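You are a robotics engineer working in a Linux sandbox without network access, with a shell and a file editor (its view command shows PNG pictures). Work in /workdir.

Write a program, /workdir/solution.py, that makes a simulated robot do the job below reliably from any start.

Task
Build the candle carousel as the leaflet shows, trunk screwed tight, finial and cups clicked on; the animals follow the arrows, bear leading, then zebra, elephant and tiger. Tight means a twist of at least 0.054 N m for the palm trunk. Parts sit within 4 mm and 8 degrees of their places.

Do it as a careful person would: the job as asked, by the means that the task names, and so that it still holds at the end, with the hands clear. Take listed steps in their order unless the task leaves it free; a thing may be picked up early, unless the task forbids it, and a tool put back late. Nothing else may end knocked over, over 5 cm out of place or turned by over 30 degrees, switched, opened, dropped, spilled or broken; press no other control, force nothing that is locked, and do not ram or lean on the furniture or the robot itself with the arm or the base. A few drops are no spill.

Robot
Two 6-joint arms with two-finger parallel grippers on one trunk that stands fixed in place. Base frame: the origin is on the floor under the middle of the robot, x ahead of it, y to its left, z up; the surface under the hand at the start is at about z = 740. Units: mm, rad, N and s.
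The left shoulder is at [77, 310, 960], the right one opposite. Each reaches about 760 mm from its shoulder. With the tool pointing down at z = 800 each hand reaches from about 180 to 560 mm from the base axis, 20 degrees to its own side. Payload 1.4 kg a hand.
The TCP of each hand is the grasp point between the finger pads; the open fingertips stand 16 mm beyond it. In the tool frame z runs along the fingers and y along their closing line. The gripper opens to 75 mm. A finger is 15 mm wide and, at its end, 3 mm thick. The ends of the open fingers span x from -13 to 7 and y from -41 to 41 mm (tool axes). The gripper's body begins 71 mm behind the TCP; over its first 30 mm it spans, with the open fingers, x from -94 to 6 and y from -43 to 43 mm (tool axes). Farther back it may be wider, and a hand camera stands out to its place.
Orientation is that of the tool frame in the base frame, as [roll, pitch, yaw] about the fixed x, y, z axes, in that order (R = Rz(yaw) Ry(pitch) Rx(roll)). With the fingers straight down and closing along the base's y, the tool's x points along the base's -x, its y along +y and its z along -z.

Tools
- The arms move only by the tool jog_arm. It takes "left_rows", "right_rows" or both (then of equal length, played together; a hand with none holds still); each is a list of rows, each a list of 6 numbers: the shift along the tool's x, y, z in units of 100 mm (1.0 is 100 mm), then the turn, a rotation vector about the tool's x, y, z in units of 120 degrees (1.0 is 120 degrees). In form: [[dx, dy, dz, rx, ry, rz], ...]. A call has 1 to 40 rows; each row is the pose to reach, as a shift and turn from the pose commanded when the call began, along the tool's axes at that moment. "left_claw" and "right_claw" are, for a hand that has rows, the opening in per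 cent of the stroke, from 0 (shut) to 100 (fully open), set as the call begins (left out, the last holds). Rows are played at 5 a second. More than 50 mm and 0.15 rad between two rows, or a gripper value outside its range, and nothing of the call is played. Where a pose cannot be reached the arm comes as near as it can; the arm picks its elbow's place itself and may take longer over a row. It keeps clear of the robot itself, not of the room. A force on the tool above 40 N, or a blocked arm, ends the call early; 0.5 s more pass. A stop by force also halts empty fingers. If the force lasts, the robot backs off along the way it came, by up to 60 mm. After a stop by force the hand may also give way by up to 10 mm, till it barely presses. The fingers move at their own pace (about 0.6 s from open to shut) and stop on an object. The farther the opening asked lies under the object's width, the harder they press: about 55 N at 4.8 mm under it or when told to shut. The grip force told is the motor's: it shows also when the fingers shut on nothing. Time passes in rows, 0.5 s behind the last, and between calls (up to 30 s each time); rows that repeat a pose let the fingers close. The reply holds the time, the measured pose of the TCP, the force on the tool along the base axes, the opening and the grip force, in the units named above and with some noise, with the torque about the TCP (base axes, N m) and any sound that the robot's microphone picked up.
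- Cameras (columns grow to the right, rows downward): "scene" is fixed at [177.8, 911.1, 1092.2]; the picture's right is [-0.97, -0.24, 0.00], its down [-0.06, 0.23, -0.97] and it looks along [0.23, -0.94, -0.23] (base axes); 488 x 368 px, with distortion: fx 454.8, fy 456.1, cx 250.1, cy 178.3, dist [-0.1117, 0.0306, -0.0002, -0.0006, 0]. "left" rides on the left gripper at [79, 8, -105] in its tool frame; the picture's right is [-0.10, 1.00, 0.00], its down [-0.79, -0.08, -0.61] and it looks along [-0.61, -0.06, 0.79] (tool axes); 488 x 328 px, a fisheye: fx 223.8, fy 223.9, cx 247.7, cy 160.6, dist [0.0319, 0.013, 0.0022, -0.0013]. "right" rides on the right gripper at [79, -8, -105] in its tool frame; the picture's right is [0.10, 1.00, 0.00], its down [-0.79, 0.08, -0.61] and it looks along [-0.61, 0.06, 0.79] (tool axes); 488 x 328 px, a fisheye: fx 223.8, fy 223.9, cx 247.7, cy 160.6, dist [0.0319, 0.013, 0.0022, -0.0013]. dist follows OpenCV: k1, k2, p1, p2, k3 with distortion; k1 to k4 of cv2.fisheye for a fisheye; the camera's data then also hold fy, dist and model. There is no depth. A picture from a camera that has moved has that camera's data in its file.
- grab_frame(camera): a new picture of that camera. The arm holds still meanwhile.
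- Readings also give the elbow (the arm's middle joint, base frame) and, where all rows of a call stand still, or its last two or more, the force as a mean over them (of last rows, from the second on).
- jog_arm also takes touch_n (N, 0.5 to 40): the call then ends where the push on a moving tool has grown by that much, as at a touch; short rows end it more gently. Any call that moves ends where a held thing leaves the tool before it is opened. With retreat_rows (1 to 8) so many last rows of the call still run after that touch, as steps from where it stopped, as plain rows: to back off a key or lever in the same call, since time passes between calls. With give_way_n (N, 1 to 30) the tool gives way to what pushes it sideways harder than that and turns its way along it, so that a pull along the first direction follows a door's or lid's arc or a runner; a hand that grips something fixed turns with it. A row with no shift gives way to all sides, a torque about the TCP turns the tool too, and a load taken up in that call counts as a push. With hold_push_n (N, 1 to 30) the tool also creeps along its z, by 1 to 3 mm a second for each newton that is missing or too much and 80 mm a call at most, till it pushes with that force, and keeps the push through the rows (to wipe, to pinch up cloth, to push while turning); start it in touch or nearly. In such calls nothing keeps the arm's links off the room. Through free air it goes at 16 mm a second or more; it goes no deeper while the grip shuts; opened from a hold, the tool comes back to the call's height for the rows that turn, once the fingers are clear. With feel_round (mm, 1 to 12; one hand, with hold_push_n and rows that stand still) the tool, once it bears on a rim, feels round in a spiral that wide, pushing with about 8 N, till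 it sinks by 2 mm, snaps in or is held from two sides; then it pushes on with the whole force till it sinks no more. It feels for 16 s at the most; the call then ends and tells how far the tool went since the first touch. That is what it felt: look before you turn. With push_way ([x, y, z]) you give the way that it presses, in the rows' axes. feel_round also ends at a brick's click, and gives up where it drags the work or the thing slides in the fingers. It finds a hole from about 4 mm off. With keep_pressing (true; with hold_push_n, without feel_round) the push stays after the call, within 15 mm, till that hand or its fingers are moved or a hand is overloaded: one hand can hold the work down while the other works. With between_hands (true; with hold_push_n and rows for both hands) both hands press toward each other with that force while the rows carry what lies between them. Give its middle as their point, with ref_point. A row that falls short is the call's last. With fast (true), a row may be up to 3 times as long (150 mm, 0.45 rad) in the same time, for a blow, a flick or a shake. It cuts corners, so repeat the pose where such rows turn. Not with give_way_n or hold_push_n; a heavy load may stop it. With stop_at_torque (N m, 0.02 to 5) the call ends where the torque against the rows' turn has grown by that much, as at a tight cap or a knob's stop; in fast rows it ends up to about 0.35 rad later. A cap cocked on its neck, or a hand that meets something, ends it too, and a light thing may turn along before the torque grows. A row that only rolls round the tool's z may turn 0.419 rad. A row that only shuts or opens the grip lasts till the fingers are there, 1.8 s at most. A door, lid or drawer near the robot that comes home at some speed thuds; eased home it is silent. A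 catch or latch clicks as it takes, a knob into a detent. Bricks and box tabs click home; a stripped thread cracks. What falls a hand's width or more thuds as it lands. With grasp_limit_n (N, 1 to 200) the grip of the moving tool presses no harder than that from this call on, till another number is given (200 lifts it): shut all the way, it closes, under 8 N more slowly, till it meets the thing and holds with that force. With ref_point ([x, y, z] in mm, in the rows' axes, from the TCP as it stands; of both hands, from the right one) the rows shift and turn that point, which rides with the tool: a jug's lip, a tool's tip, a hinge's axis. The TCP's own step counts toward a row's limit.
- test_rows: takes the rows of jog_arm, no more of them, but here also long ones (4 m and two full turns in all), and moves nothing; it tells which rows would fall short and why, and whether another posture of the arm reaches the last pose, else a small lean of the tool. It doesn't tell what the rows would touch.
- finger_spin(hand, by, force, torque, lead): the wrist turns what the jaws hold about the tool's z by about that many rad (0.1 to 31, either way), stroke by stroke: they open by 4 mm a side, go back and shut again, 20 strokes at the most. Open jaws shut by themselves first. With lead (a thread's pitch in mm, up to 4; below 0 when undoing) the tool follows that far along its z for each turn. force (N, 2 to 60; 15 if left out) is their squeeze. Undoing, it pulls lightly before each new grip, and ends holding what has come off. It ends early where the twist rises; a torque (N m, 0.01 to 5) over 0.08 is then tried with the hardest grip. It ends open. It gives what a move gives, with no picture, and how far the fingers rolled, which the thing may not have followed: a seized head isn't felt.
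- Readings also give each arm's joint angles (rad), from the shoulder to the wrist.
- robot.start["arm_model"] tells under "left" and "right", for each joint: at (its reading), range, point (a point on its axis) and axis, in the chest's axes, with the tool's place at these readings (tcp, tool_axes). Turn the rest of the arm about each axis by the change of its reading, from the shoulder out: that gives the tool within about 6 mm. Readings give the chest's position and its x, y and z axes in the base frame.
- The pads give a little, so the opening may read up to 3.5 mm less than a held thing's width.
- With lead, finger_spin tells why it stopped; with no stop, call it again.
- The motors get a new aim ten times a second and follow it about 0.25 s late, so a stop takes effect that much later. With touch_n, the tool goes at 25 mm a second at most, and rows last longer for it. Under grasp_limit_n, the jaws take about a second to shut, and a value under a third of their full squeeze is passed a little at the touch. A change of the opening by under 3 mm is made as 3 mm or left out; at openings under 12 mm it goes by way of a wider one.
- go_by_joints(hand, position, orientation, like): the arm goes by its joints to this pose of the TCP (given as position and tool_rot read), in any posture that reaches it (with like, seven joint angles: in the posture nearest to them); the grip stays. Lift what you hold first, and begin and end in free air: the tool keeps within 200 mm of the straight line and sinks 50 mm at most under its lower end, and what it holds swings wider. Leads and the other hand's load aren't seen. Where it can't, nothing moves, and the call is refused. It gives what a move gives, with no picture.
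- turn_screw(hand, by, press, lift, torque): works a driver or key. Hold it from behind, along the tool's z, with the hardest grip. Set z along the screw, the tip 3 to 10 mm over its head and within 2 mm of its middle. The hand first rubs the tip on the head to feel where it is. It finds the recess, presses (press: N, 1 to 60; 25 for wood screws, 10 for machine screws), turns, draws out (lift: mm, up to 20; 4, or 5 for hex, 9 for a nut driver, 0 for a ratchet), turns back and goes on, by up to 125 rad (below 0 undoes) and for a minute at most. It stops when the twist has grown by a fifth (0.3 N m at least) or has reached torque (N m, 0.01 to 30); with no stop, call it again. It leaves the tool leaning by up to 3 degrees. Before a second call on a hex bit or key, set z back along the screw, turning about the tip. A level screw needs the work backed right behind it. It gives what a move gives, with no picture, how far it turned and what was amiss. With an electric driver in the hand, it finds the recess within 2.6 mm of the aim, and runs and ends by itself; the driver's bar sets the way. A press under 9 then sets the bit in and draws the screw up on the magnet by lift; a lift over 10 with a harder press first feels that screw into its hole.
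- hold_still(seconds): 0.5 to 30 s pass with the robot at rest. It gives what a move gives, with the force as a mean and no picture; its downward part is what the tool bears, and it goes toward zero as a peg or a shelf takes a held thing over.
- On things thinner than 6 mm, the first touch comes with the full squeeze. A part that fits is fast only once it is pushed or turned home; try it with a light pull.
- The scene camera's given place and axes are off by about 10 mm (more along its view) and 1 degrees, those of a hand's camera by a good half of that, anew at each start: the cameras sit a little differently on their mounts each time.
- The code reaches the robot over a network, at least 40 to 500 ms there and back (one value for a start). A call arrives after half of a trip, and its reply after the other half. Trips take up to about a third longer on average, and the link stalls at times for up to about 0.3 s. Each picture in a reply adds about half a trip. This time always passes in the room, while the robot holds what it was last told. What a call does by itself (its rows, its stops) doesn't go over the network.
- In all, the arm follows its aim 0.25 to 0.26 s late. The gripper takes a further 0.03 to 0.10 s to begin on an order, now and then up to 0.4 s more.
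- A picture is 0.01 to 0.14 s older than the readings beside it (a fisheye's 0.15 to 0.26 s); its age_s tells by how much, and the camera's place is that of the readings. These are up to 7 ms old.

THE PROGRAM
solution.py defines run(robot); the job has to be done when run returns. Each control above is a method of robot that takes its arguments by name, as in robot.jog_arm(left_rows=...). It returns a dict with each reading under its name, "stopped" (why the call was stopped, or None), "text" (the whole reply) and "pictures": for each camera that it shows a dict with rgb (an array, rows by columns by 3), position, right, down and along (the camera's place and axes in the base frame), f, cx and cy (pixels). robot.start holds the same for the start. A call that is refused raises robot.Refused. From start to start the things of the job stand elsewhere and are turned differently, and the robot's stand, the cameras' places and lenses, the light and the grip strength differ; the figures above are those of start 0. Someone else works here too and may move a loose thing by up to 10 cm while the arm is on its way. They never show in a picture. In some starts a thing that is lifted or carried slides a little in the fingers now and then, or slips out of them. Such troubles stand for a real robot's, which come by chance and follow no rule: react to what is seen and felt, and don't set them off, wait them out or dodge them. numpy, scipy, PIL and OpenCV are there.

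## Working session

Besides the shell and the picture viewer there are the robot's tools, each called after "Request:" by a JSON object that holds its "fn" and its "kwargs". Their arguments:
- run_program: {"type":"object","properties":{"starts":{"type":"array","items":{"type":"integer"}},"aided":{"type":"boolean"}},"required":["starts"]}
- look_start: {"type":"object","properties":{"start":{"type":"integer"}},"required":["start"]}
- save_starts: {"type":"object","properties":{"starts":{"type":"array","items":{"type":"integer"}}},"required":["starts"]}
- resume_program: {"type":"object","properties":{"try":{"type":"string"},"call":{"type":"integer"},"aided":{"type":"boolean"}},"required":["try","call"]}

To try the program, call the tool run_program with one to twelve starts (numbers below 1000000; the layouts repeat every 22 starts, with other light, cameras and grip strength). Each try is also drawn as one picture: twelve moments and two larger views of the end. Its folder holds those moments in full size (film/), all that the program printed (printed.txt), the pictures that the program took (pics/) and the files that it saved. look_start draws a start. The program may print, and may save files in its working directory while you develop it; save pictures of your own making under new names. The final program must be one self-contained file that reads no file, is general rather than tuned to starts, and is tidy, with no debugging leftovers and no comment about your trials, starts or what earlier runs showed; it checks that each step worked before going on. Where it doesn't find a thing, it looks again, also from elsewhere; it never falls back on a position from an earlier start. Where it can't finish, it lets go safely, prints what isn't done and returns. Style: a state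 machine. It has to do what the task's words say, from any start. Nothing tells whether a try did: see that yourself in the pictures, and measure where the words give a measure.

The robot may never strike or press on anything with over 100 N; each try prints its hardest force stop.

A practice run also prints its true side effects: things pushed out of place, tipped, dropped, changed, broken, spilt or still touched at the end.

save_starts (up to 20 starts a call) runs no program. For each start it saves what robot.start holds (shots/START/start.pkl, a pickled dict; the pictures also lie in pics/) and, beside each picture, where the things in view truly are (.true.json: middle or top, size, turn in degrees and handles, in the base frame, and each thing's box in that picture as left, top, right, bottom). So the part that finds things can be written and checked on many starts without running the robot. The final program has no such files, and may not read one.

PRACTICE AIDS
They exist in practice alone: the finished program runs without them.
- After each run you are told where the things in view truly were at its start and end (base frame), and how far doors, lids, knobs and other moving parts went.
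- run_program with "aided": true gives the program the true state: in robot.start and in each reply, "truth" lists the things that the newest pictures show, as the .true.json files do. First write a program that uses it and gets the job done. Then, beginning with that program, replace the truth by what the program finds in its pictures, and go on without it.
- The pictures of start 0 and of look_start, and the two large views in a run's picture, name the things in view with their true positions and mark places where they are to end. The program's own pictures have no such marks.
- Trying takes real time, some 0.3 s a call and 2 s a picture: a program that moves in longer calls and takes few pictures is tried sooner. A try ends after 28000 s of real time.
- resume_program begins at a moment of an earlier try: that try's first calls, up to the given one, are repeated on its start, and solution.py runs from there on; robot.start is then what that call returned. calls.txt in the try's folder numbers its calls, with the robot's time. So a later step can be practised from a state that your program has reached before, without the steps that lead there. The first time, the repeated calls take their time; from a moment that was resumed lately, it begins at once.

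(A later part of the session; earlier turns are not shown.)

```bash
cd /workdir; cat src/f_arm.py src/g_room.py
```

```text
# -------------------------------------------------------------------- arms

STIFFNESS = np.array([82, 100, 60, 9, 9, 6.5])           # of the joints' motors, N m per rad
FRICTION = np.array([5, 9, 12, 13, 7, 6]) * 1e-3         # how far a moving joint usually trails its aim, rad
STEP = np.array([0.8, 0.9, 1.0, 1.2, 1.5, 3.0]) * 1e-3   # smaller joint moves are not worth trying
FIRST_JOINT = np.eye(6)[0]


class Trouble(Exception):
    """A step did not go as it should."""


class Arm:
    """Moves one hand to true poses, making up for its calibration, softness and friction."""

    def __init__(self, link, side):
        self.link, self.side, self.calibration = link, side, Calibration(side)
        self.joints, self.play = None, 0.0
        self.lag = np.array([-FRICTION, FRICTION]) / 2
        self.way = np.zeros(6, int)
        self.held = None   # the part in the fingers, placed in the tool's axes

    def read(self, reply):
        q, way = reply[self.side + "_joint angles"], 1 if self.side == "right" else -1
        joints = np.array([way * q[0], q[1], q[3] - np.pi / 2, q[4] - np.pi / 2, -way * (q[5] - np.pi / 2), -way * q[6]])
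        if self.joints is None:
            self.joints, self.aim = joints, joints
        self.play = np.clip(self.play - (joints[0] - self.joints[0]), -PLAY, PLAY)
        self.joints, self.width = joints, reply[self.side + "_width"]
        self.force = np.array(reply[self.side + "_contact_force"])
        self.locate()

    def locate(self):
        self.true_joints = self.calibration.true_joints(self.joints + FIRST_JOINT * self.play)
        self.tcp, self.tool = self.calibration.forward(self.true_joints)

    def load(self):
        """The held part at its place in the room."""
        return self.held.moved(self.tcp + self.tool @ self.held.position, self.tool @ self.held.axes)

    def solve(self, positions, axes):
        """True joint angles for poses, and whether the arm gets there."""
        joints, reach = self.calibration.inverse(np.asarray(positions, float), axes)
        return joints, (reach > 1.5) & (travel_left(joints - self.calibration.values[:6]) > 0.04)

    def line(self, position, axes, pace):
        """True joint angles along a straight line to a pose, in steps of pace mm."""
        twist = turn_between(self.tool, axes)
        count = int(max(1, np.ceil(norm(position - self.tcp) / pace), np.ceil(norm(twist) / 0.1)))
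        shares = np.arange(1, count + 1)[:, None] / count
        path, reached = self.solve(self.tcp + (position - self.tcp) * shares, turn(twist * shares) @ self.tool)
        if not reached[-1]:
            raise Trouble(f"the {self.side} hand cannot reach {np.round(position)}")
        return path

    def drive(self, aims, opening=None, **options):
        """Plays motor aims, in rows that the robot takes; gives the reply."""
        if opening is not None:
            options[self.side + "_claw"] = float(np.clip(opening / 0.75, 0, 100))
        aims = in_steps(self.side, np.vstack([self.aim, aims]), 45, 0.14)
        for first in range(0, len(aims), 40):
            origin, axes = forward(self.side, self.aim)
            places, tools = forward(self.side, aims[first:first + 40])
            rows = np.c_[(places - origin) @ axes / 100, turn_between(np.eye(3), axes.T @ tools) / np.radians(120)]
            reply = self.link.call("jog_arm", **{self.side + "_rows": rows.tolist()}, **options)
            self.aim = aims[first:first + 40][-1]
            if reply["stopped"] or "out of reach" in reply["text"]:
                self.aim = self.joints
                raise Trouble(f"the {self.side} arm stopped: {reply['stopped'] or 'out of reach'}")
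        return reply

    def give(self, true_joints, force):
        """How far the motors' aims must lead for the tool to push with a force."""
        return np.asarray(force, float) @ jacobian(self.side, true_joints)[..., :3, :] / 1000 / STIFFNESS

    def follow(self, path, push=None, learn=True, **options):
        """Goes through true joint angles, each joint led by its friction, and pushing with a force if one is given."""
        self.goal = self.calibration.forward(path[-1])
        at, aim, aims, moved = self.joints + FIRST_JOINT * self.play, self.aim, [], np.zeros(6, bool)
        for wanted in self.calibration.motor_joints(path):
            moving = np.abs(wanted - at) > STEP
            self.way = np.where(moving, wanted > at, self.way)
            lead = self.lag[self.way, range(6)] + FIRST_JOINT * (2 * self.way - 1) * PLAY
            at, aim, moved = np.where(moving, wanted, at), np.where(moving, wanted + lead, aim), moved | moving
            aims.append(aim)
        if push is not None:
            aims = list(np.array(aims) + self.give(path, push))
        reply = self.drive(aims + aims[-1:], **options)
        if learn and push is None:
            seen = np.clip(self.aim - self.joints, -3 * FRICTION, 3 * FRICTION)
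            self.lag[self.way, range(6)] += 0.4 * moved * (seen - self.lag[self.way, range(6)])
        return reply

    def glide(self, position, axes=None, pace=15.0, **options):
        return self.follow(self.line(position, self.goal[1] if axes is None else axes, pace), **options)

    def settle(self, tolerance, tries=3):
        goal = self.goal
        for _ in range(tries):
            if norm((goal[0] - self.tcp) * [1, 1, 0.5]) > tolerance:
                self.glide(*goal)
        return self.tcp - goal[0]

    def relax(self):
        """Takes back whatever the motors lead by beyond their friction."""
        easy = np.clip(self.aim, self.joints - 0.7 * FRICTION, self.joints + 0.7 * FRICTION)
        return self.drive(np.linspace(self.aim, easy, 4)[[1, 2, 3, 3]])

    def grip(self, opening):
        return self.drive([self.aim], opening)

    def anchor(self, position, axes):
        """Goes to a pose in free air by the robot's own means, so that the motors' aim is known."""
        self.link.call("go_by_joints", hand=self.side, position=list(map(float, position)),
                       orientation=Rotation.from_matrix(axes).as_euler("xyz").tolist())
        self.aim = inverse(self.side, np.asarray(position, float), axes)[0]
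        self.goal = self.tcp, self.tool

    def look(self):
        picture = self.link.call("grab_frame", camera=self.side)["pictures"][self.side]
        joints = joints_of_picture(self.side, picture) + FIRST_JOINT * self.play
        return Shot(picture["rgb"], Lens(picture), self.calibration, joints, self.width)


def in_steps(side, corners, shift, swing):
    """Joint angles on the way from the first of some corners through the others, in bounded steps of the tool."""
    steps = []
    for start, end in zip(corners, corners[1:]):
        count = 1
        while True:
            between = np.linspace(start, end, count + 1)
            places, tools = forward(side, between)
            excess = max(norm(np.diff(places, axis=0)).max() / shift, norm(turn_between(tools[:-1], tools[1:])).max() / swing)
            if excess <= 1:
                break
            count = int(np.ceil(count * excess))
        steps.append(between[1:])
    return np.vstack(steps)

# ---------------------------------------------------------- room for the arms

AMPLE = 20.0   # gaps wider than this all count the same, mm


def row_of_balls(start, end, count, radius):
    return np.c_[np.linspace(start, end, count), np.full(count, radius)]


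def finger_balls():
    """Small balls over the finger on the tool's +y side, when it is shut."""
    balls = []
    for z in (14.5, 10, 5, -1, -8, -16, -25, -35, -45, -54):
        back, thick = (np.interp(-z, -FINGER[:, 0], FINGER[:, k]) for k in (1, 2))
        count = int(np.ceil((FINGER_FRONT - back) / (8 - min(z, 0) / 4))) + 1
        balls.append(row_of_balls([back + 1.5, thick - 1.5, z], [FINGER_FRONT - 1.5, thick - 1.5, z], count, 1.5))
        if z < -5:
            balls.append(row_of_balls([back + 1.5, 1.5, z], [FINGER_FRONT - 1.5, 1.5, z], 2, 1.5))
    return np.vstack(balls)


FINGER_BALLS = finger_balls()
PALM_BALLS = np.vstack([row_of_balls([-82, y, -72], [-6, y, -72], 5, 14) for y in (-32, -11, 11, 32)]
                       + [row_of_balls([-44, 0, -100], [-44, 0, -190], 5, 31), [-82, 0, -98, 20],
                          row_of_balls([-5, 0, -125], [65, 0, -125], 7, 9)])


def hand_balls(side, width):
    """Balls (x, y, z, radius) that fill a hand, in the tool's axes; the camera's come last."""
    finger = FINGER_BALLS + [0, width / 2, 0, 0]
    place, axes = MOUNT[side]
    camera = place - 16 * axes[:, 2]
    return np.vstack([finger, finger * [1, -1, 1, 1], PALM_BALLS, np.r_[place, 15],
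                      row_of_balls(camera - 10 * axes[:, 0], camera + 10 * axes[:, 0], 3, 17)])


def link_balls(side, joints):
    """Centres and radii of balls that fill the wrist motor, the forearm and the upper arm."""
    origins, joint_axes, _, _ = chain(side, joints)
    shoulder, elbow, hinge, wrist = np.moveaxis(origins[:, 1:5], 1, 0)
    centres = [wrist + 48 * joint_axes[:, 4], *np.linspace(hinge, elbow, 7), *np.linspace(elbow, shoulder, 6)[1:-1]]
    return np.stack(centres, 1), np.r_[38.0, [46] * 11]


BODY = [Thing("body", [135, 0, 700], shape=Shape(block(70, 880, 150, plain=True)))] + [
    Thing("shoulder", SHOULDER[side] - [0, 0, 110], shape=Shape(rod(66, 160, plain=True))) for side in SIDES]
IDLE_HAND = Shape(block(200, 125, 260, plain=True))


class Room:
    """What the arms have to keep clear of."""

    def __init__(self, arms):
        self.arms, self.things, self.clutter = arms, [], []

    def gaps(self, arm, joints, width, load=None, skip=()):
        """For rows of true joint angles: each ball's gap to the nearest obstacle, and the gap it needs at least."""
        tcp, tool = arm.calibration.forward(joints)
        balls = hand_balls(arm.side, width)
        count = len(balls)
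        if load is not None:
            balls = np.vstack([balls, np.c_[load.point(load.shape.skin), np.zeros(len(load.shape.skin))]])
        links, link_radii = link_balls(arm.side, joints)
        centres = np.concatenate([tcp[:, None] + balls[:, :3] @ tool.mT, links[:, :8]], 1)
        radii = np.r_[balls[:, 3], link_radii[:8]]
        points, limit = centres.reshape(-1, 3), np.tile(radii + AMPLE, len(joints))
        idle = [Thing("hand", a.tcp + a.tool @ [5, 0, 16], a.tool @ DOWN, IDLE_HAND) for a in self.arms if a is not arm]
        distance = np.minimum(points[:, 2] - TABLE, limit)
        for thing in BODY + idle + self.clutter + self.things:
            if thing not in skip:
                distance = thing.distance(points, distance.clip(0))
        gaps = distance.reshape(len(joints), -1) - radii
        own_arm = (norm(centres[:, count - 2, None] - links[:, 2:]) - link_radii[2:]).min(1) - radii[count - 2]
        gaps[:, count - 2] = np.minimum(gaps[:, count - 2], own_arm)
        return gaps, np.r_[np.interp(norm(balls[:, :3]), [15, 60, 130], [1.0, 2.5, 3.5]), [3.0] * 8]

    def clear(self, arm, joints, width, load=None, skip=(), margin=0.0):
        gaps, least = self.gaps(arm, joints, width, load, skip)
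        return (gaps > np.maximum(least, margin)).all(1)

    def rate(self, arm, positions, axes, width, load=None, skip=()):
        """How awkward poses are for an arm: infinite where they are out of reach or have no room."""
        joints, reach = arm.calibration.inverse(positions, axes)
        travel = travel_left(joints - arm.calibration.values[:6])
        cost = np.full(len(joints), np.inf)
        usable = np.flatnonzero((reach > 4) & (travel > 0.08))
        for rows in np.array_split(usable, len(usable) // 400 + 1) if len(usable) else ():
            gaps, least = self.gaps(arm, joints[rows], width, load, skip)
            tight = (np.maximum(1 - gaps / (4.5 * least), 0) ** 2).sum(1)
            strain = (3 * np.exp(-reach[rows] / 12) + 3 * np.exp(-travel[rows] / 0.15)
                      + 0.3 * joints[rows, 5] ** 2 + 0.8 * joints[rows, 4] ** 2)
            cost[rows] = np.where((gaps > least).all(1), 2 * np.sqrt(tight) + strain, np.inf)
        return cost

    def exits(self, arm, joints, width, load):
        """Straight ways from a posture out into the open: for each of some heights the shortest."""
        tcp, tool = arm.calibration.forward(joints)
        gaps, least = self.gaps(arm, joints[None], width, load)
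        allowed = np.minimum(least, gaps[0] - 1)
        inward = unit((SHOULDER[arm.side] - tcp) * [1, 1, 0])
        for level in np.arange(TABLE + 45, TABLE + 340, 30):
            found = None
            for back, pull in ((0, 0), (40, 0), (0, 50), (90, 0), (40, 60), (0, 130), (90, 90), (60, 180)):
                corner = tcp - back * tool[:, 2]
                end = corner + pull * inward + UP * max(level - corner[2], 0)
                places = np.vstack([np.linspace(a, b, int(np.ceil(norm(b - a) / 12)) + 1)[1:]
                                    for a, b in ((tcp, corner), (corner, end))] + [end])
                path, reached = arm.solve(places, tool[None])
                if reached.all():
                    gaps = self.gaps(arm, path, width, load)[0]
                    if (gaps > allowed).all() and gaps[-1].min() > 13:
                        found = path
                        break
            yield found

    def route(self, arm, goal, width):
        """True joint angles that lead an arm, with what it holds, to a goal past all obstacles, and no higher than need be."""
        start = arm.true_joints
        direct = in_steps(arm.side, [start, goal], 12, 0.08)
        gaps, least = self.gaps(arm, np.vstack([start, direct]), width, arm.held)
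        ramp = np.minimum(np.arange(len(gaps)), np.arange(len(gaps))[::-1])[:, None]
        if len(direct) < 12 and (gaps >= np.minimum(gaps[[0, -1]].min(0) - 1 + ramp, 12)).all():
            return in_steps(arm.side, [start, goal], 20, 0.1)
        for out, into in zip(self.exits(arm, start, width, arm.held), self.exits(arm, goal, width, arm.held)):
            if out is None or into is None:
                continue
            tcp, tool = arm.calibration.forward((out[-1] + into[-1]) / 2)
            for pull in (0, 60, 130):
                middle, reached = arm.solve(tcp + pull * unit((SHOULDER[arm.side] - tcp) * [1, 1, 0]), tool)
                corners = [out[-1], middle, into[-1]]
                if reached and self.clear(arm, in_steps(arm.side, corners, 15, 0.08), width, arm.held, margin=12).all():
                    return np.vstack([out[-1::-2][::-1], in_steps(arm.side, corners, 36, 0.12), into[::-1][::2], goal])
        raise Trouble(f"no way for the {arm.side} hand")
```

```bash
cd /workdir; cat src/h_plan.py src/k_hand.py
```

```text
# ------------------------------------------------- planning grips and moves

ANIMALS = ("bear", "zebra", "elephant", "tiger")
SPINS = rot_z(np.radians(np.arange(0, 360, 10)))
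PICK_SLACK, DROP_SLACK = 14.0, 8.0   # how much wider than a part the fingers stand, mm
EXTRA_MOVE = 6.0                     # the cost of setting a part down on the way

# Where a part is gripped: heights over its underside, and its width there.
GRIPS = {"collar": ((9,), 20), "turntable": ((25,), 20), "trunk": ((60, 50, 38), 17.5), "crown": ((16.5,), 16),
         "fan": ((21,), 22), "finial": ((15.5,), 20.5), "cup": ((23,), 17.5), "candle": ((43, 31), 13),
         **{name: ((24,), 13) for name in ANIMALS}}


class Holds:
    """Ways to hold a part: its places and axes in the tool's axes, its width, and how poor each way is."""

    def __init__(self, name, positions, axes, widths, costs):
        self.name, self.positions, self.axes, self.widths, self.costs = name, positions, axes, widths, costs

    @classmethod
    def of(cls, name):
        heights, width = GRIPS[name]
        grips = [([0, 0, height], 0.0, width, 0.5 * k) for k, height in enumerate(heights)]
        if name in ANIMALS:
            tail, nose = SHAPES[name].box[:, 0]
            grips += [([0, 0, heights[0]], np.pi, width, 0.0)]
            grips += [([(tail + nose) / 2, 0, heights[0]], spin, nose - tail, 4.0) for spin in (-np.pi / 2, np.pi / 2)]
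        rows = [([0, 0, depth] - tool_axes(spin, pitch).T @ point, tool_axes(spin, pitch).T, width,
                 cost + (depth / 10) ** 2 + 0.8 * (pitch - 0.2) ** 2)
                for point, spin, width, cost in grips for pitch in np.radians(np.arange(-175, 181, 5)) for depth in (3, 7, 11)]
        return cls(name, *map(np.array, zip(*rows)))

    @classmethod
    def single(cls, held):
        return cls(held.name, held.position[None], held.axes[None], np.array([held.width]), np.zeros(1))

    def thing(self, row):
        held = Thing(self.name, self.positions[row], self.axes[row])
        held.width = self.widths[row]
        return held

    def rate(self, room, arm, thing, slack, lifts, among=None, skip=()):
        """For each hold the cost and the pose of the handiest way to have the part at a place, and at heights over it."""
        spins = np.eye(3)[None] if self.name in ANIMALS else SPINS
        tools = (thing.axes @ spins)[None] @ self.axes.mT[:, None]
        places = thing.position - np.matvec(tools, self.positions[:, None])
        costs = np.where((tools[..., 2, 2] < 0.1) & (tools[..., 2, 0] < 0.75) & (np.abs(tools[..., 2, 1]) < 0.45),
                         10 * tools[..., 2, 1] ** 2, np.inf)
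        if among is not None:
            costs[~among] = np.inf
        for width in np.unique(self.widths):
            for lift in lifts:
                open_ = np.isfinite(costs) & (self.widths == width)[:, None]
                costs[open_] += room.rate(arm, places[open_] + lift * UP, tools[open_], width + slack, skip=skip) / len(lifts)
        rows, best = np.arange(len(costs)), costs.argmin(1)
        return costs[rows, best], places[rows, best], tools[rows, best]


def resting(name, spot, axes):
    """A part lying or standing on the table with its middle over a spot."""
    thing = Thing(name, [0, 0, 0], axes)
    return thing.moved(np.r_[spot[:2] - thing.middle()[:2], TABLE - thing.bounds()[0][2] - 1])


def plan_transfer(room, part, seats, spots, shunned):
    """The first move of the best way to bring a part to one of some seats, over rests on the table if need be.

    Gives its cost, the arm, the hold and where the part is to go; shunned moves count as poor.
    """
    holds = Holds.of(part.name)

    def rate(thing, slack, lifts, skip):
        return np.array([holds.rate(room, arm, thing, slack, lifts, skip=skip)[0] for arm in room.arms]) + holds.costs / 2

    start = rate(part, PICK_SLACK, (0, 25), ())
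    for side, held in shunned:
        alike = np.exp(-(norm(turn_between(holds.axes, held.axes[None])) / 0.25) ** 2) if held.name == part.name else 0
        start[SIDES.index(side)] += 4 * alike
    stops = list(seats)
    costs = [rate(seat.thing(), DROP_SLACK, seat.lifts(), [part]) + seat.cost for seat in seats]
    if np.isfinite(start).any() and min((start + c).min() for c in costs) > EXTRA_MOVE + 4:
        upright = part.axes[2, 2] > 0.9
        attitudes = [np.eye(3)] + ([] if upright else [part.axes] if part.axes[2, 2] > -0.7 else [rot_y(np.pi / 2)])
        rests = [resting(part.name, spot, rot_z(yaw) @ axes) for spot in spots for axes in attitudes
                 for yaw in (np.arange(9) * 2 * np.pi / 9 if part.name in ANIMALS or axes[2, 2] < 0.9 else [0.0])]
        at_rest = np.array([rate(rest, PICK_SLACK, (0, 25), [part]) for rest in rests])
        onward = np.min(costs, 0)
        for _ in range(2):
            to_go = (at_rest + onward).min((1, 2)) + EXTRA_MOVE
            onward = np.minimum(onward, (at_rest + to_go[:, None, None]).min(0))
        stops += rests
        costs += list(at_rest + to_go[:, None, None])
    total = start + np.array(costs)
    stop, side, row = np.unravel_index(total.argmin(), total.shape)
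    return total.min(), room.arms[side], holds.thing(row), stops[stop]


# How far a part goes down from its first touch to its seat, and how much of that it may fall.
FITS = {"collar": (42, 30), "turntable": (26, 12), "trunk": (9, 4), "crown": (60, 45), "fan": (38, 24), "finial": (10, 2),
        "cup": (9, 0), "candle": (16, 5), **{name: (7, 0) for name in ANIMALS}}


class Seat:
    """The place of a part on the thing that takes it."""

    def __init__(self, name, host, position, yaw=0.0, cost=0.0):
        self.name, self.host, self.position, self.yaw, self.cost = name, host, np.array(position, float), yaw, cost
        self.depth, self.fall = FITS[name]

    def thing(self):
        return Thing(self.name, self.host.point(self.position), rot_z(self.host.yaw() + self.yaw))

    def lifts(self):
        return self.fall, self.depth + 6

# ------------------------------------------------------ picking and placing

GOOD_MATCH = 0.45
HOST_DOUBT = {"base": doubt(2, 0.03, 0.4), "turntable": doubt(1.5, 0.08, 0.4), "trunk": doubt(1.5, 0, 0.4, 0.006),
              "fan": doubt(1.5, 0, 0.4), "cup": doubt(1.5, 0, 0.4)}
PECKS = np.array([[0, 0, 0], [0, 0, 0]] + [radius * heading(2.4 * k) for k, radius in enumerate(np.linspace(1.3, 3.2, 10))])


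def trace(*words):
    pass


class Lost(Trouble):
    """A thing is not where it was thought to be."""


class Worker:
    """The moves of one arm with the parts."""

    def __init__(self, arm, room):
        self.arm, self.room = arm, room

    def go(self, position, axes, opening=None):
        arm = self.arm
        goal, reached = arm.solve(position, axes)
        if not reached:
            raise Trouble(f"the {arm.side} hand cannot reach {np.round(position)}")
        if opening is not None and opening < arm.width - 3:
            arm.grip(opening)
        path = self.room.route(arm, goal, arm.width)
        arm.follow(path, learn=len(path) < 12)
        if opening is not None and opening > arm.width + 3:
            arm.grip(opening)

    def views(self, position, axes, opening=None):
        """Pictures from both sides of a pose, and then from the pose itself."""
        arm = self.arm
        across = unit(axes[:, 1] * [1, 1, 0])
        across = across if across @ (arm.tcp - position) > 0 else -across
        inward = unit((SHOULDER[arm.side] - position) * [1, 1, 0])
        shots = []
        for way in (across, -across):
            places = position + [[side, up, pull] for side in (45, 30) for up in (30, 55, 10) for pull in (0, 35)] @ np.array([way, UP, inward])
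            joints, usable = arm.solve(places, axes[None])
            usable &= self.room.clear(arm, joints, opening or arm.width, arm.held, margin=8)
            if usable.any():
                self.go(places[usable.argmax()], axes, opening)
                shots.append(arm.look())
        self.go(position, axes, opening)
        return shots + [arm.look()]

    def refit(self, thing, shots, prior, **options):
        others = [t for t in self.room.things if t is not thing] + ([self.arm.load()] if self.arm.held else [])
        found = fit(thing, shots, prior, others, **options)
        trace("refit", thing.name, found.position, "moved", found.position - thing.position, found.match)
        if found.match < GOOD_MATCH:
            raise Lost(f"the {thing.name} is not where it was")
        thing.take(found)

    def pose_for(self, held, thing, slack, lifts):
        cost, places, tools = Holds.single(held).rate(self.room, self.arm, thing, slack, lifts)
        if not np.isfinite(cost[0]):
            raise Trouble(f"no room for the {self.arm.side} hand at the {thing.name}")
        return places[0], tools[0]

    def look_in_hand(self, shot, prior):
        """Finds how the held part sits in the fingers."""
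        arm = self.arm
        expected = arm.held.moved(shot.tcp + shot.tool @ arm.held.position, shot.tool @ arm.held.axes)
        to_room = np.kron(np.eye(2), shot.tool)
        found = fit(expected, [shot], to_room @ prior @ to_room.T, pivot=shot.tcp + 6 * shot.tool[:, 2])
        trace("in hand", arm.width, found.position - expected.position, np.degrees(turn_between(expected.axes, found.axes)), found.match)
        if found.match > GOOD_MATCH:
            arm.held.take(found.moved((found.position - shot.tcp) @ shot.tool, shot.tool.T @ found.axes))
        return found.match

    def pick(self, part, held):
        arm, opening = self.arm, held.width + PICK_SLACK
        position, axes = self.pose_for(held, part, PICK_SLACK, (0, 25))
        shots = self.views(position + 25 * UP, axes, opening)
        upright = part.axes[2, 2] > 0.98
        self.refit(part, shots, doubt(2.5, 0.05 if part.name in ANIMALS or not upright else 0.0, 0.4, 0 if upright else 0.03))
        position, axes = self.pose_for(held, part, PICK_SLACK, (0, 25))
        if norm(turn_between(axes, arm.goal[1])) > 0.1:
            self.go(position + 25 * UP, axes)
        arm.glide(position + 12 * UP, axes)
        arm.glide(position)
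        error = arm.settle(0.8)
        tcp, tool = arm.tcp, arm.tool
        arm.grip(0)
        trace("picked", part.name, error, arm.width, arm.tcp - tcp)
        if not held.width - 6 < arm.width < held.width + 3:
            arm.grip(opening)
            raise Lost(f"the fingers missed the {part.name}")
        shift = (part.position - tcp) @ tool - held.position
        held.position = held.position + shift * [1, 0, 1]
        arm.held = held
        self.room.things.remove(part)
        arm.glide(arm.tcp + 25 * UP, pace=8)
        self.look_in_hand(arm.look(), np.diag([0.8, 0.4, 0.8, 0.01, 0.03, 0.01]) ** 2)

    def release(self):
        arm = self.arm
        part = arm.load()
        arm.relax()
        opening, arm.held = arm.held.width + DROP_SLACK, None
        arm.grip(opening)
        self.room.things.append(part)
        return part

    def set_down(self, rest):
        arm = self.arm
        position, axes = self.pose_for(arm.held, rest, DROP_SLACK, (0, 25))
        self.go(position + 20 * UP, axes)
        arm.glide(position + 6 * UP)
        arm.glide(position, pace=4)
        part = self.release()
        part.take(rest.moved(np.r_[part.position[:2], rest.position[2]]))
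        return part

    def insert(self, seat):
        """Brings the held part over its seat and tries it there till it goes in."""
        arm = self.arm
        position, axes = self.pose_for(arm.held, seat.thing(), DROP_SLACK, seat.lifts())
        shots = self.views(position + (seat.depth + 16) * UP, axes)
        need = min(seat.depth - seat.fall, 8)
        for offset in PECKS:
            self.refit(seat.host, shots, HOST_DOUBT[seat.host.name])
            self.look_in_hand(shots[-1], np.diag([0.5, 0.3, 0.5, 0.01, 0.02, 0.01]) ** 2)
            target = seat.thing()
            if seat.name not in ANIMALS:
                target.axes = rot_z(bearing(np.cross(axes[:, 1], UP)) - bearing(np.cross(arm.held.axes[1], UP)))
            axes = target.axes @ arm.held.axes.T
            position = target.position - axes @ arm.held.position + offset
            touch = position + seat.depth * UP
            arm.glide(touch + 9 * UP, axes)
            arm.glide(touch + 3 * UP, pace=6)
            error = arm.settle(0.6)
            arm.glide(touch - (need + 2) * UP, pace=4, learn=False)
            sunk = touch[2] - arm.tcp[2]
            trace("peck", offset, error, "to", arm.tcp - touch, arm.force)
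            if sunk > need / 2 + 0.5:
                return position
            arm.glide(touch + 14 * UP, pace=6, learn=False)
            shots = shots[:2] + [arm.look()]
        raise Trouble(f"the {seat.name} does not go in")
```

```bash
cd /workdir; cat src/x_arm.py; cat src/x_e24.py; cat src/x_e22.py | head -80; cat mk.sh
```

```text
import pickle,time,os
np.set_printoptions(precision=1,suppress=True,linewidth=190)
LOG=[]
def trace(*w): print('  %d'%X.calls,*[('%.2f'%x if isinstance(x,float) else x) for x in w])
def extra(r):
    return [l for l in r['text'].split('\n') if not l.startswith(('t:','left_','right_','chest','right joints allow','left joints allow'))]
def ori(y=0,p=0,r=0): return tool_axes(*np.radians([y,p,r]))
def yp(R): return '%d/%d'%(np.degrees(bearing(np.cross(R[:,1],UP))),np.degrees(np.arctan2(-R[2,0],-R[2,2])))
class X:
    robot=None; truth={}; calls=0; W={}; all=None
    @staticmethod
    def call(name,**kw):
        r=getattr(X.robot,name)(**kw); X.calls+=1
        for t in r.get('truth') or []: X.truth[t['name']]=t
        X.all=r.get('truth')
        if 't' in r:
            X.last=r
            for a in X.arms: a.read(r)
            ex=[l for l in extra(r) if 'heard' in l or 'reach' in l]
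            if r['stopped'] or ex: print('   [%d %s]'%(X.calls,name),r['stopped'],ex,r.get('heard'))
        return r
call=X.call
def tr(name): return [t for n,t in X.truth.items() if name in n][0]
def trs(name): t=tr(name); return f"{name}{[int(v) for v in t['centre']]} y{t['yaw']:.0f} T{t['tilt']}"
_look=Arm.look
def look(a,tag=None):
    sh=_look(a); sh.tag=tag; sh.truth=X.all; sh.call=X.calls; LOG.append(sh); return sh
Arm.look=look
def save():
    pickle.dump([dict(rgb=x.rgb,side=x.side,joints=x.joints,width=x.width,tag=x.tag or x.call,truth=x.truth,slack=x.slack) for x in LOG],open('shots.pkl','wb'))
    pickle.dump({a.side:vars(a.calibration) for a in X.arms},open('cal.pkl','wb'))
def flat(t): return t and {k:v for k,v in vars(t).items() if k!='shape'}
def unflat(d):
    if d: t=Thing(d['name'],d['position']); vars(t).update(d); return t
def mark(name):
    print('MARK',name,X.calls); pickle.dump((X.calls,X.truth,[flat(t) for t in X.room.things],[{k:(vars(v) if k=='calibration' else flat(v) if k=='held' else v) for k,v in vars(a).items() if k!='link'} for a in X.arms]),open('m_'+name+'.pkl','wb'))
def begin(robot,resume):
    X.robot=robot; X.arms=a,b=Arm(X,'right'),Arm(X,'left'); X.room=Room(X.arms)
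    X.calls,X.truth,W,st=pickle.load(open('/workdir/runs/'+resume.replace('/','/m_')+'.pkl','rb'))
    X.room.things=[Thing(*v) for v in W.values()] if isinstance(W,dict) else [unflat(d) for d in W]
    for x,d in zip(X.arms,st): vars(x.calibration).update(d.pop('calibration')); vars(x).update(d); x.held=unflat(x.held)
    X.room.clutter=[Thing('leaflet',[700,-135,740],rot_y(0.3),Shape(block(80,420,300,plain=True))),Thing('wall',[400,-490,740],shape=Shape(block(500,40,300,plain=True))),Thing('tea',[440,330,740],shape=Shape(block(290,200,70,plain=True)))]
    return Worker(a,X.room),Worker(b,X.room),X.room
def get(name,k=0): return [t for t in X.room.things if t.name==name][k]
PARK={'right':([280,-320,1000],ori(0,15)),'left':([280,380,1000],ori(0,15))}
def park(w): w.go(np.array(PARK[w.arm.side][0],float),PARK[w.arm.side][1])
def transfer(ws,room,part,seats,spots):
    while True:
        t0=time.process_time(); cost,arm,held,stop=plan_transfer(room,part,seats,spots,[]); w=ws[SIDES.index(arm.side)]
        print('plan',part.name,'%.1f'%cost,arm.side,yp(held.axes.T),held.position,'seat' if isinstance(stop,Seat) else (stop.position,np.degrees(bearing(stop.axes[:,2]))),'%.1fs'%(time.process_time()-t0))
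        o=ws[1-SIDES.index(arm.side)]
        if norm(o.arm.tcp-PARK[o.arm.side][0])>30: park(o)
        w.pick(part,held)
        if isinstance(stop,Seat): return w,stop
        part=w.set_down(stop); print(trs(part.name))
def run(robot):
    try:
        ws=begin(robot,'029_start32/pressed'); room=ws[2]; R,L=ws[:2]; B=get('base'); a=L.arm
        p=a.tcp.copy(); q=a.true_joints.copy(); base=a.aim.copy(); axes=a.tool
        try:
          for F in (8,11,12,13,14,15,16,17,18,20,22,24):
            g=a.give(q,-F*UP)
            r=a.drive(np.r_[np.linspace(a.aim,base+g,3)[1:],[base+g]*2]); print(F,(a.aim-a.joints)*1e3,a.tcp-p,a.force,trs('base'))
            if r.get('heard'): break
        except Trouble as e: print(F,(base+g-a.joints)*1e3,a.tcp-p,a.force)
        a.relax(); print(a.tcp-p,a.force); a.look(); a.glide(p,axes,learn=False); mark('again')
        for F in (10,15,20):
            r=call('jog_arm',left_rows=[[0]*6]*8,hold_push_n=F,push_way=(forward(a.side,a.aim)[1].T@-UP).tolist()); print(F,r['t'],a.tcp-p,a.force,trs('base'),extra(r))
        a.look()
    finally: save()
def run(robot):
    try:
        ws=begin(robot,'027_start32/over'); room=ws[2]; R,L=ws[:2]; a=R.arm; f=get('finial'); axes=ori(27,12)
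        a.grip(34); p=f.point([0,0,15.5])-axes@[0,0,5]; a.glide(p+15*UP,axes); a.glide(p); a.settle(0.5); a.grip(0); p=a.tcp.copy(); print(a.width,trs('finial')); mark('gripped')
        q=a.true_joints.copy(); base=a.aim.copy(); fix=np.zeros(6)
        for F in (4,8,12,16,20,24,28,32,36):
            r=a.drive(np.r_[np.linspace(a.aim,base+fix+a.give(q,-F*UP),3)[1:],[base+fix+a.give(q,-F*UP)]]); print(F,a.tcp-p,np.degrees(turn_between(axes,a.tool)),a.force,trs('finial'),trs('base'),extra(r))
            fix-=0.7*np.linalg.solve(jacobian(a.side,q),np.r_[(a.tcp-p)*[1,1,0],0,0,0])
        a.look(); a.relax(); a.glide(p+6*UP,pace=2,learn=False); print(a.tcp-p,a.force,trs('finial'),trs('turntable')); a.glide(p,pace=2,learn=False); a.grip(34); a.glide(p+30*UP); a.look(); mark('pressed')
    finally: save()
#!/bin/bash
cd /workdir; cat src/[a-w]_*.py src/x_arm.py src/$1.py > solution.py; python3 -m py_compile solution.py && echo built
```

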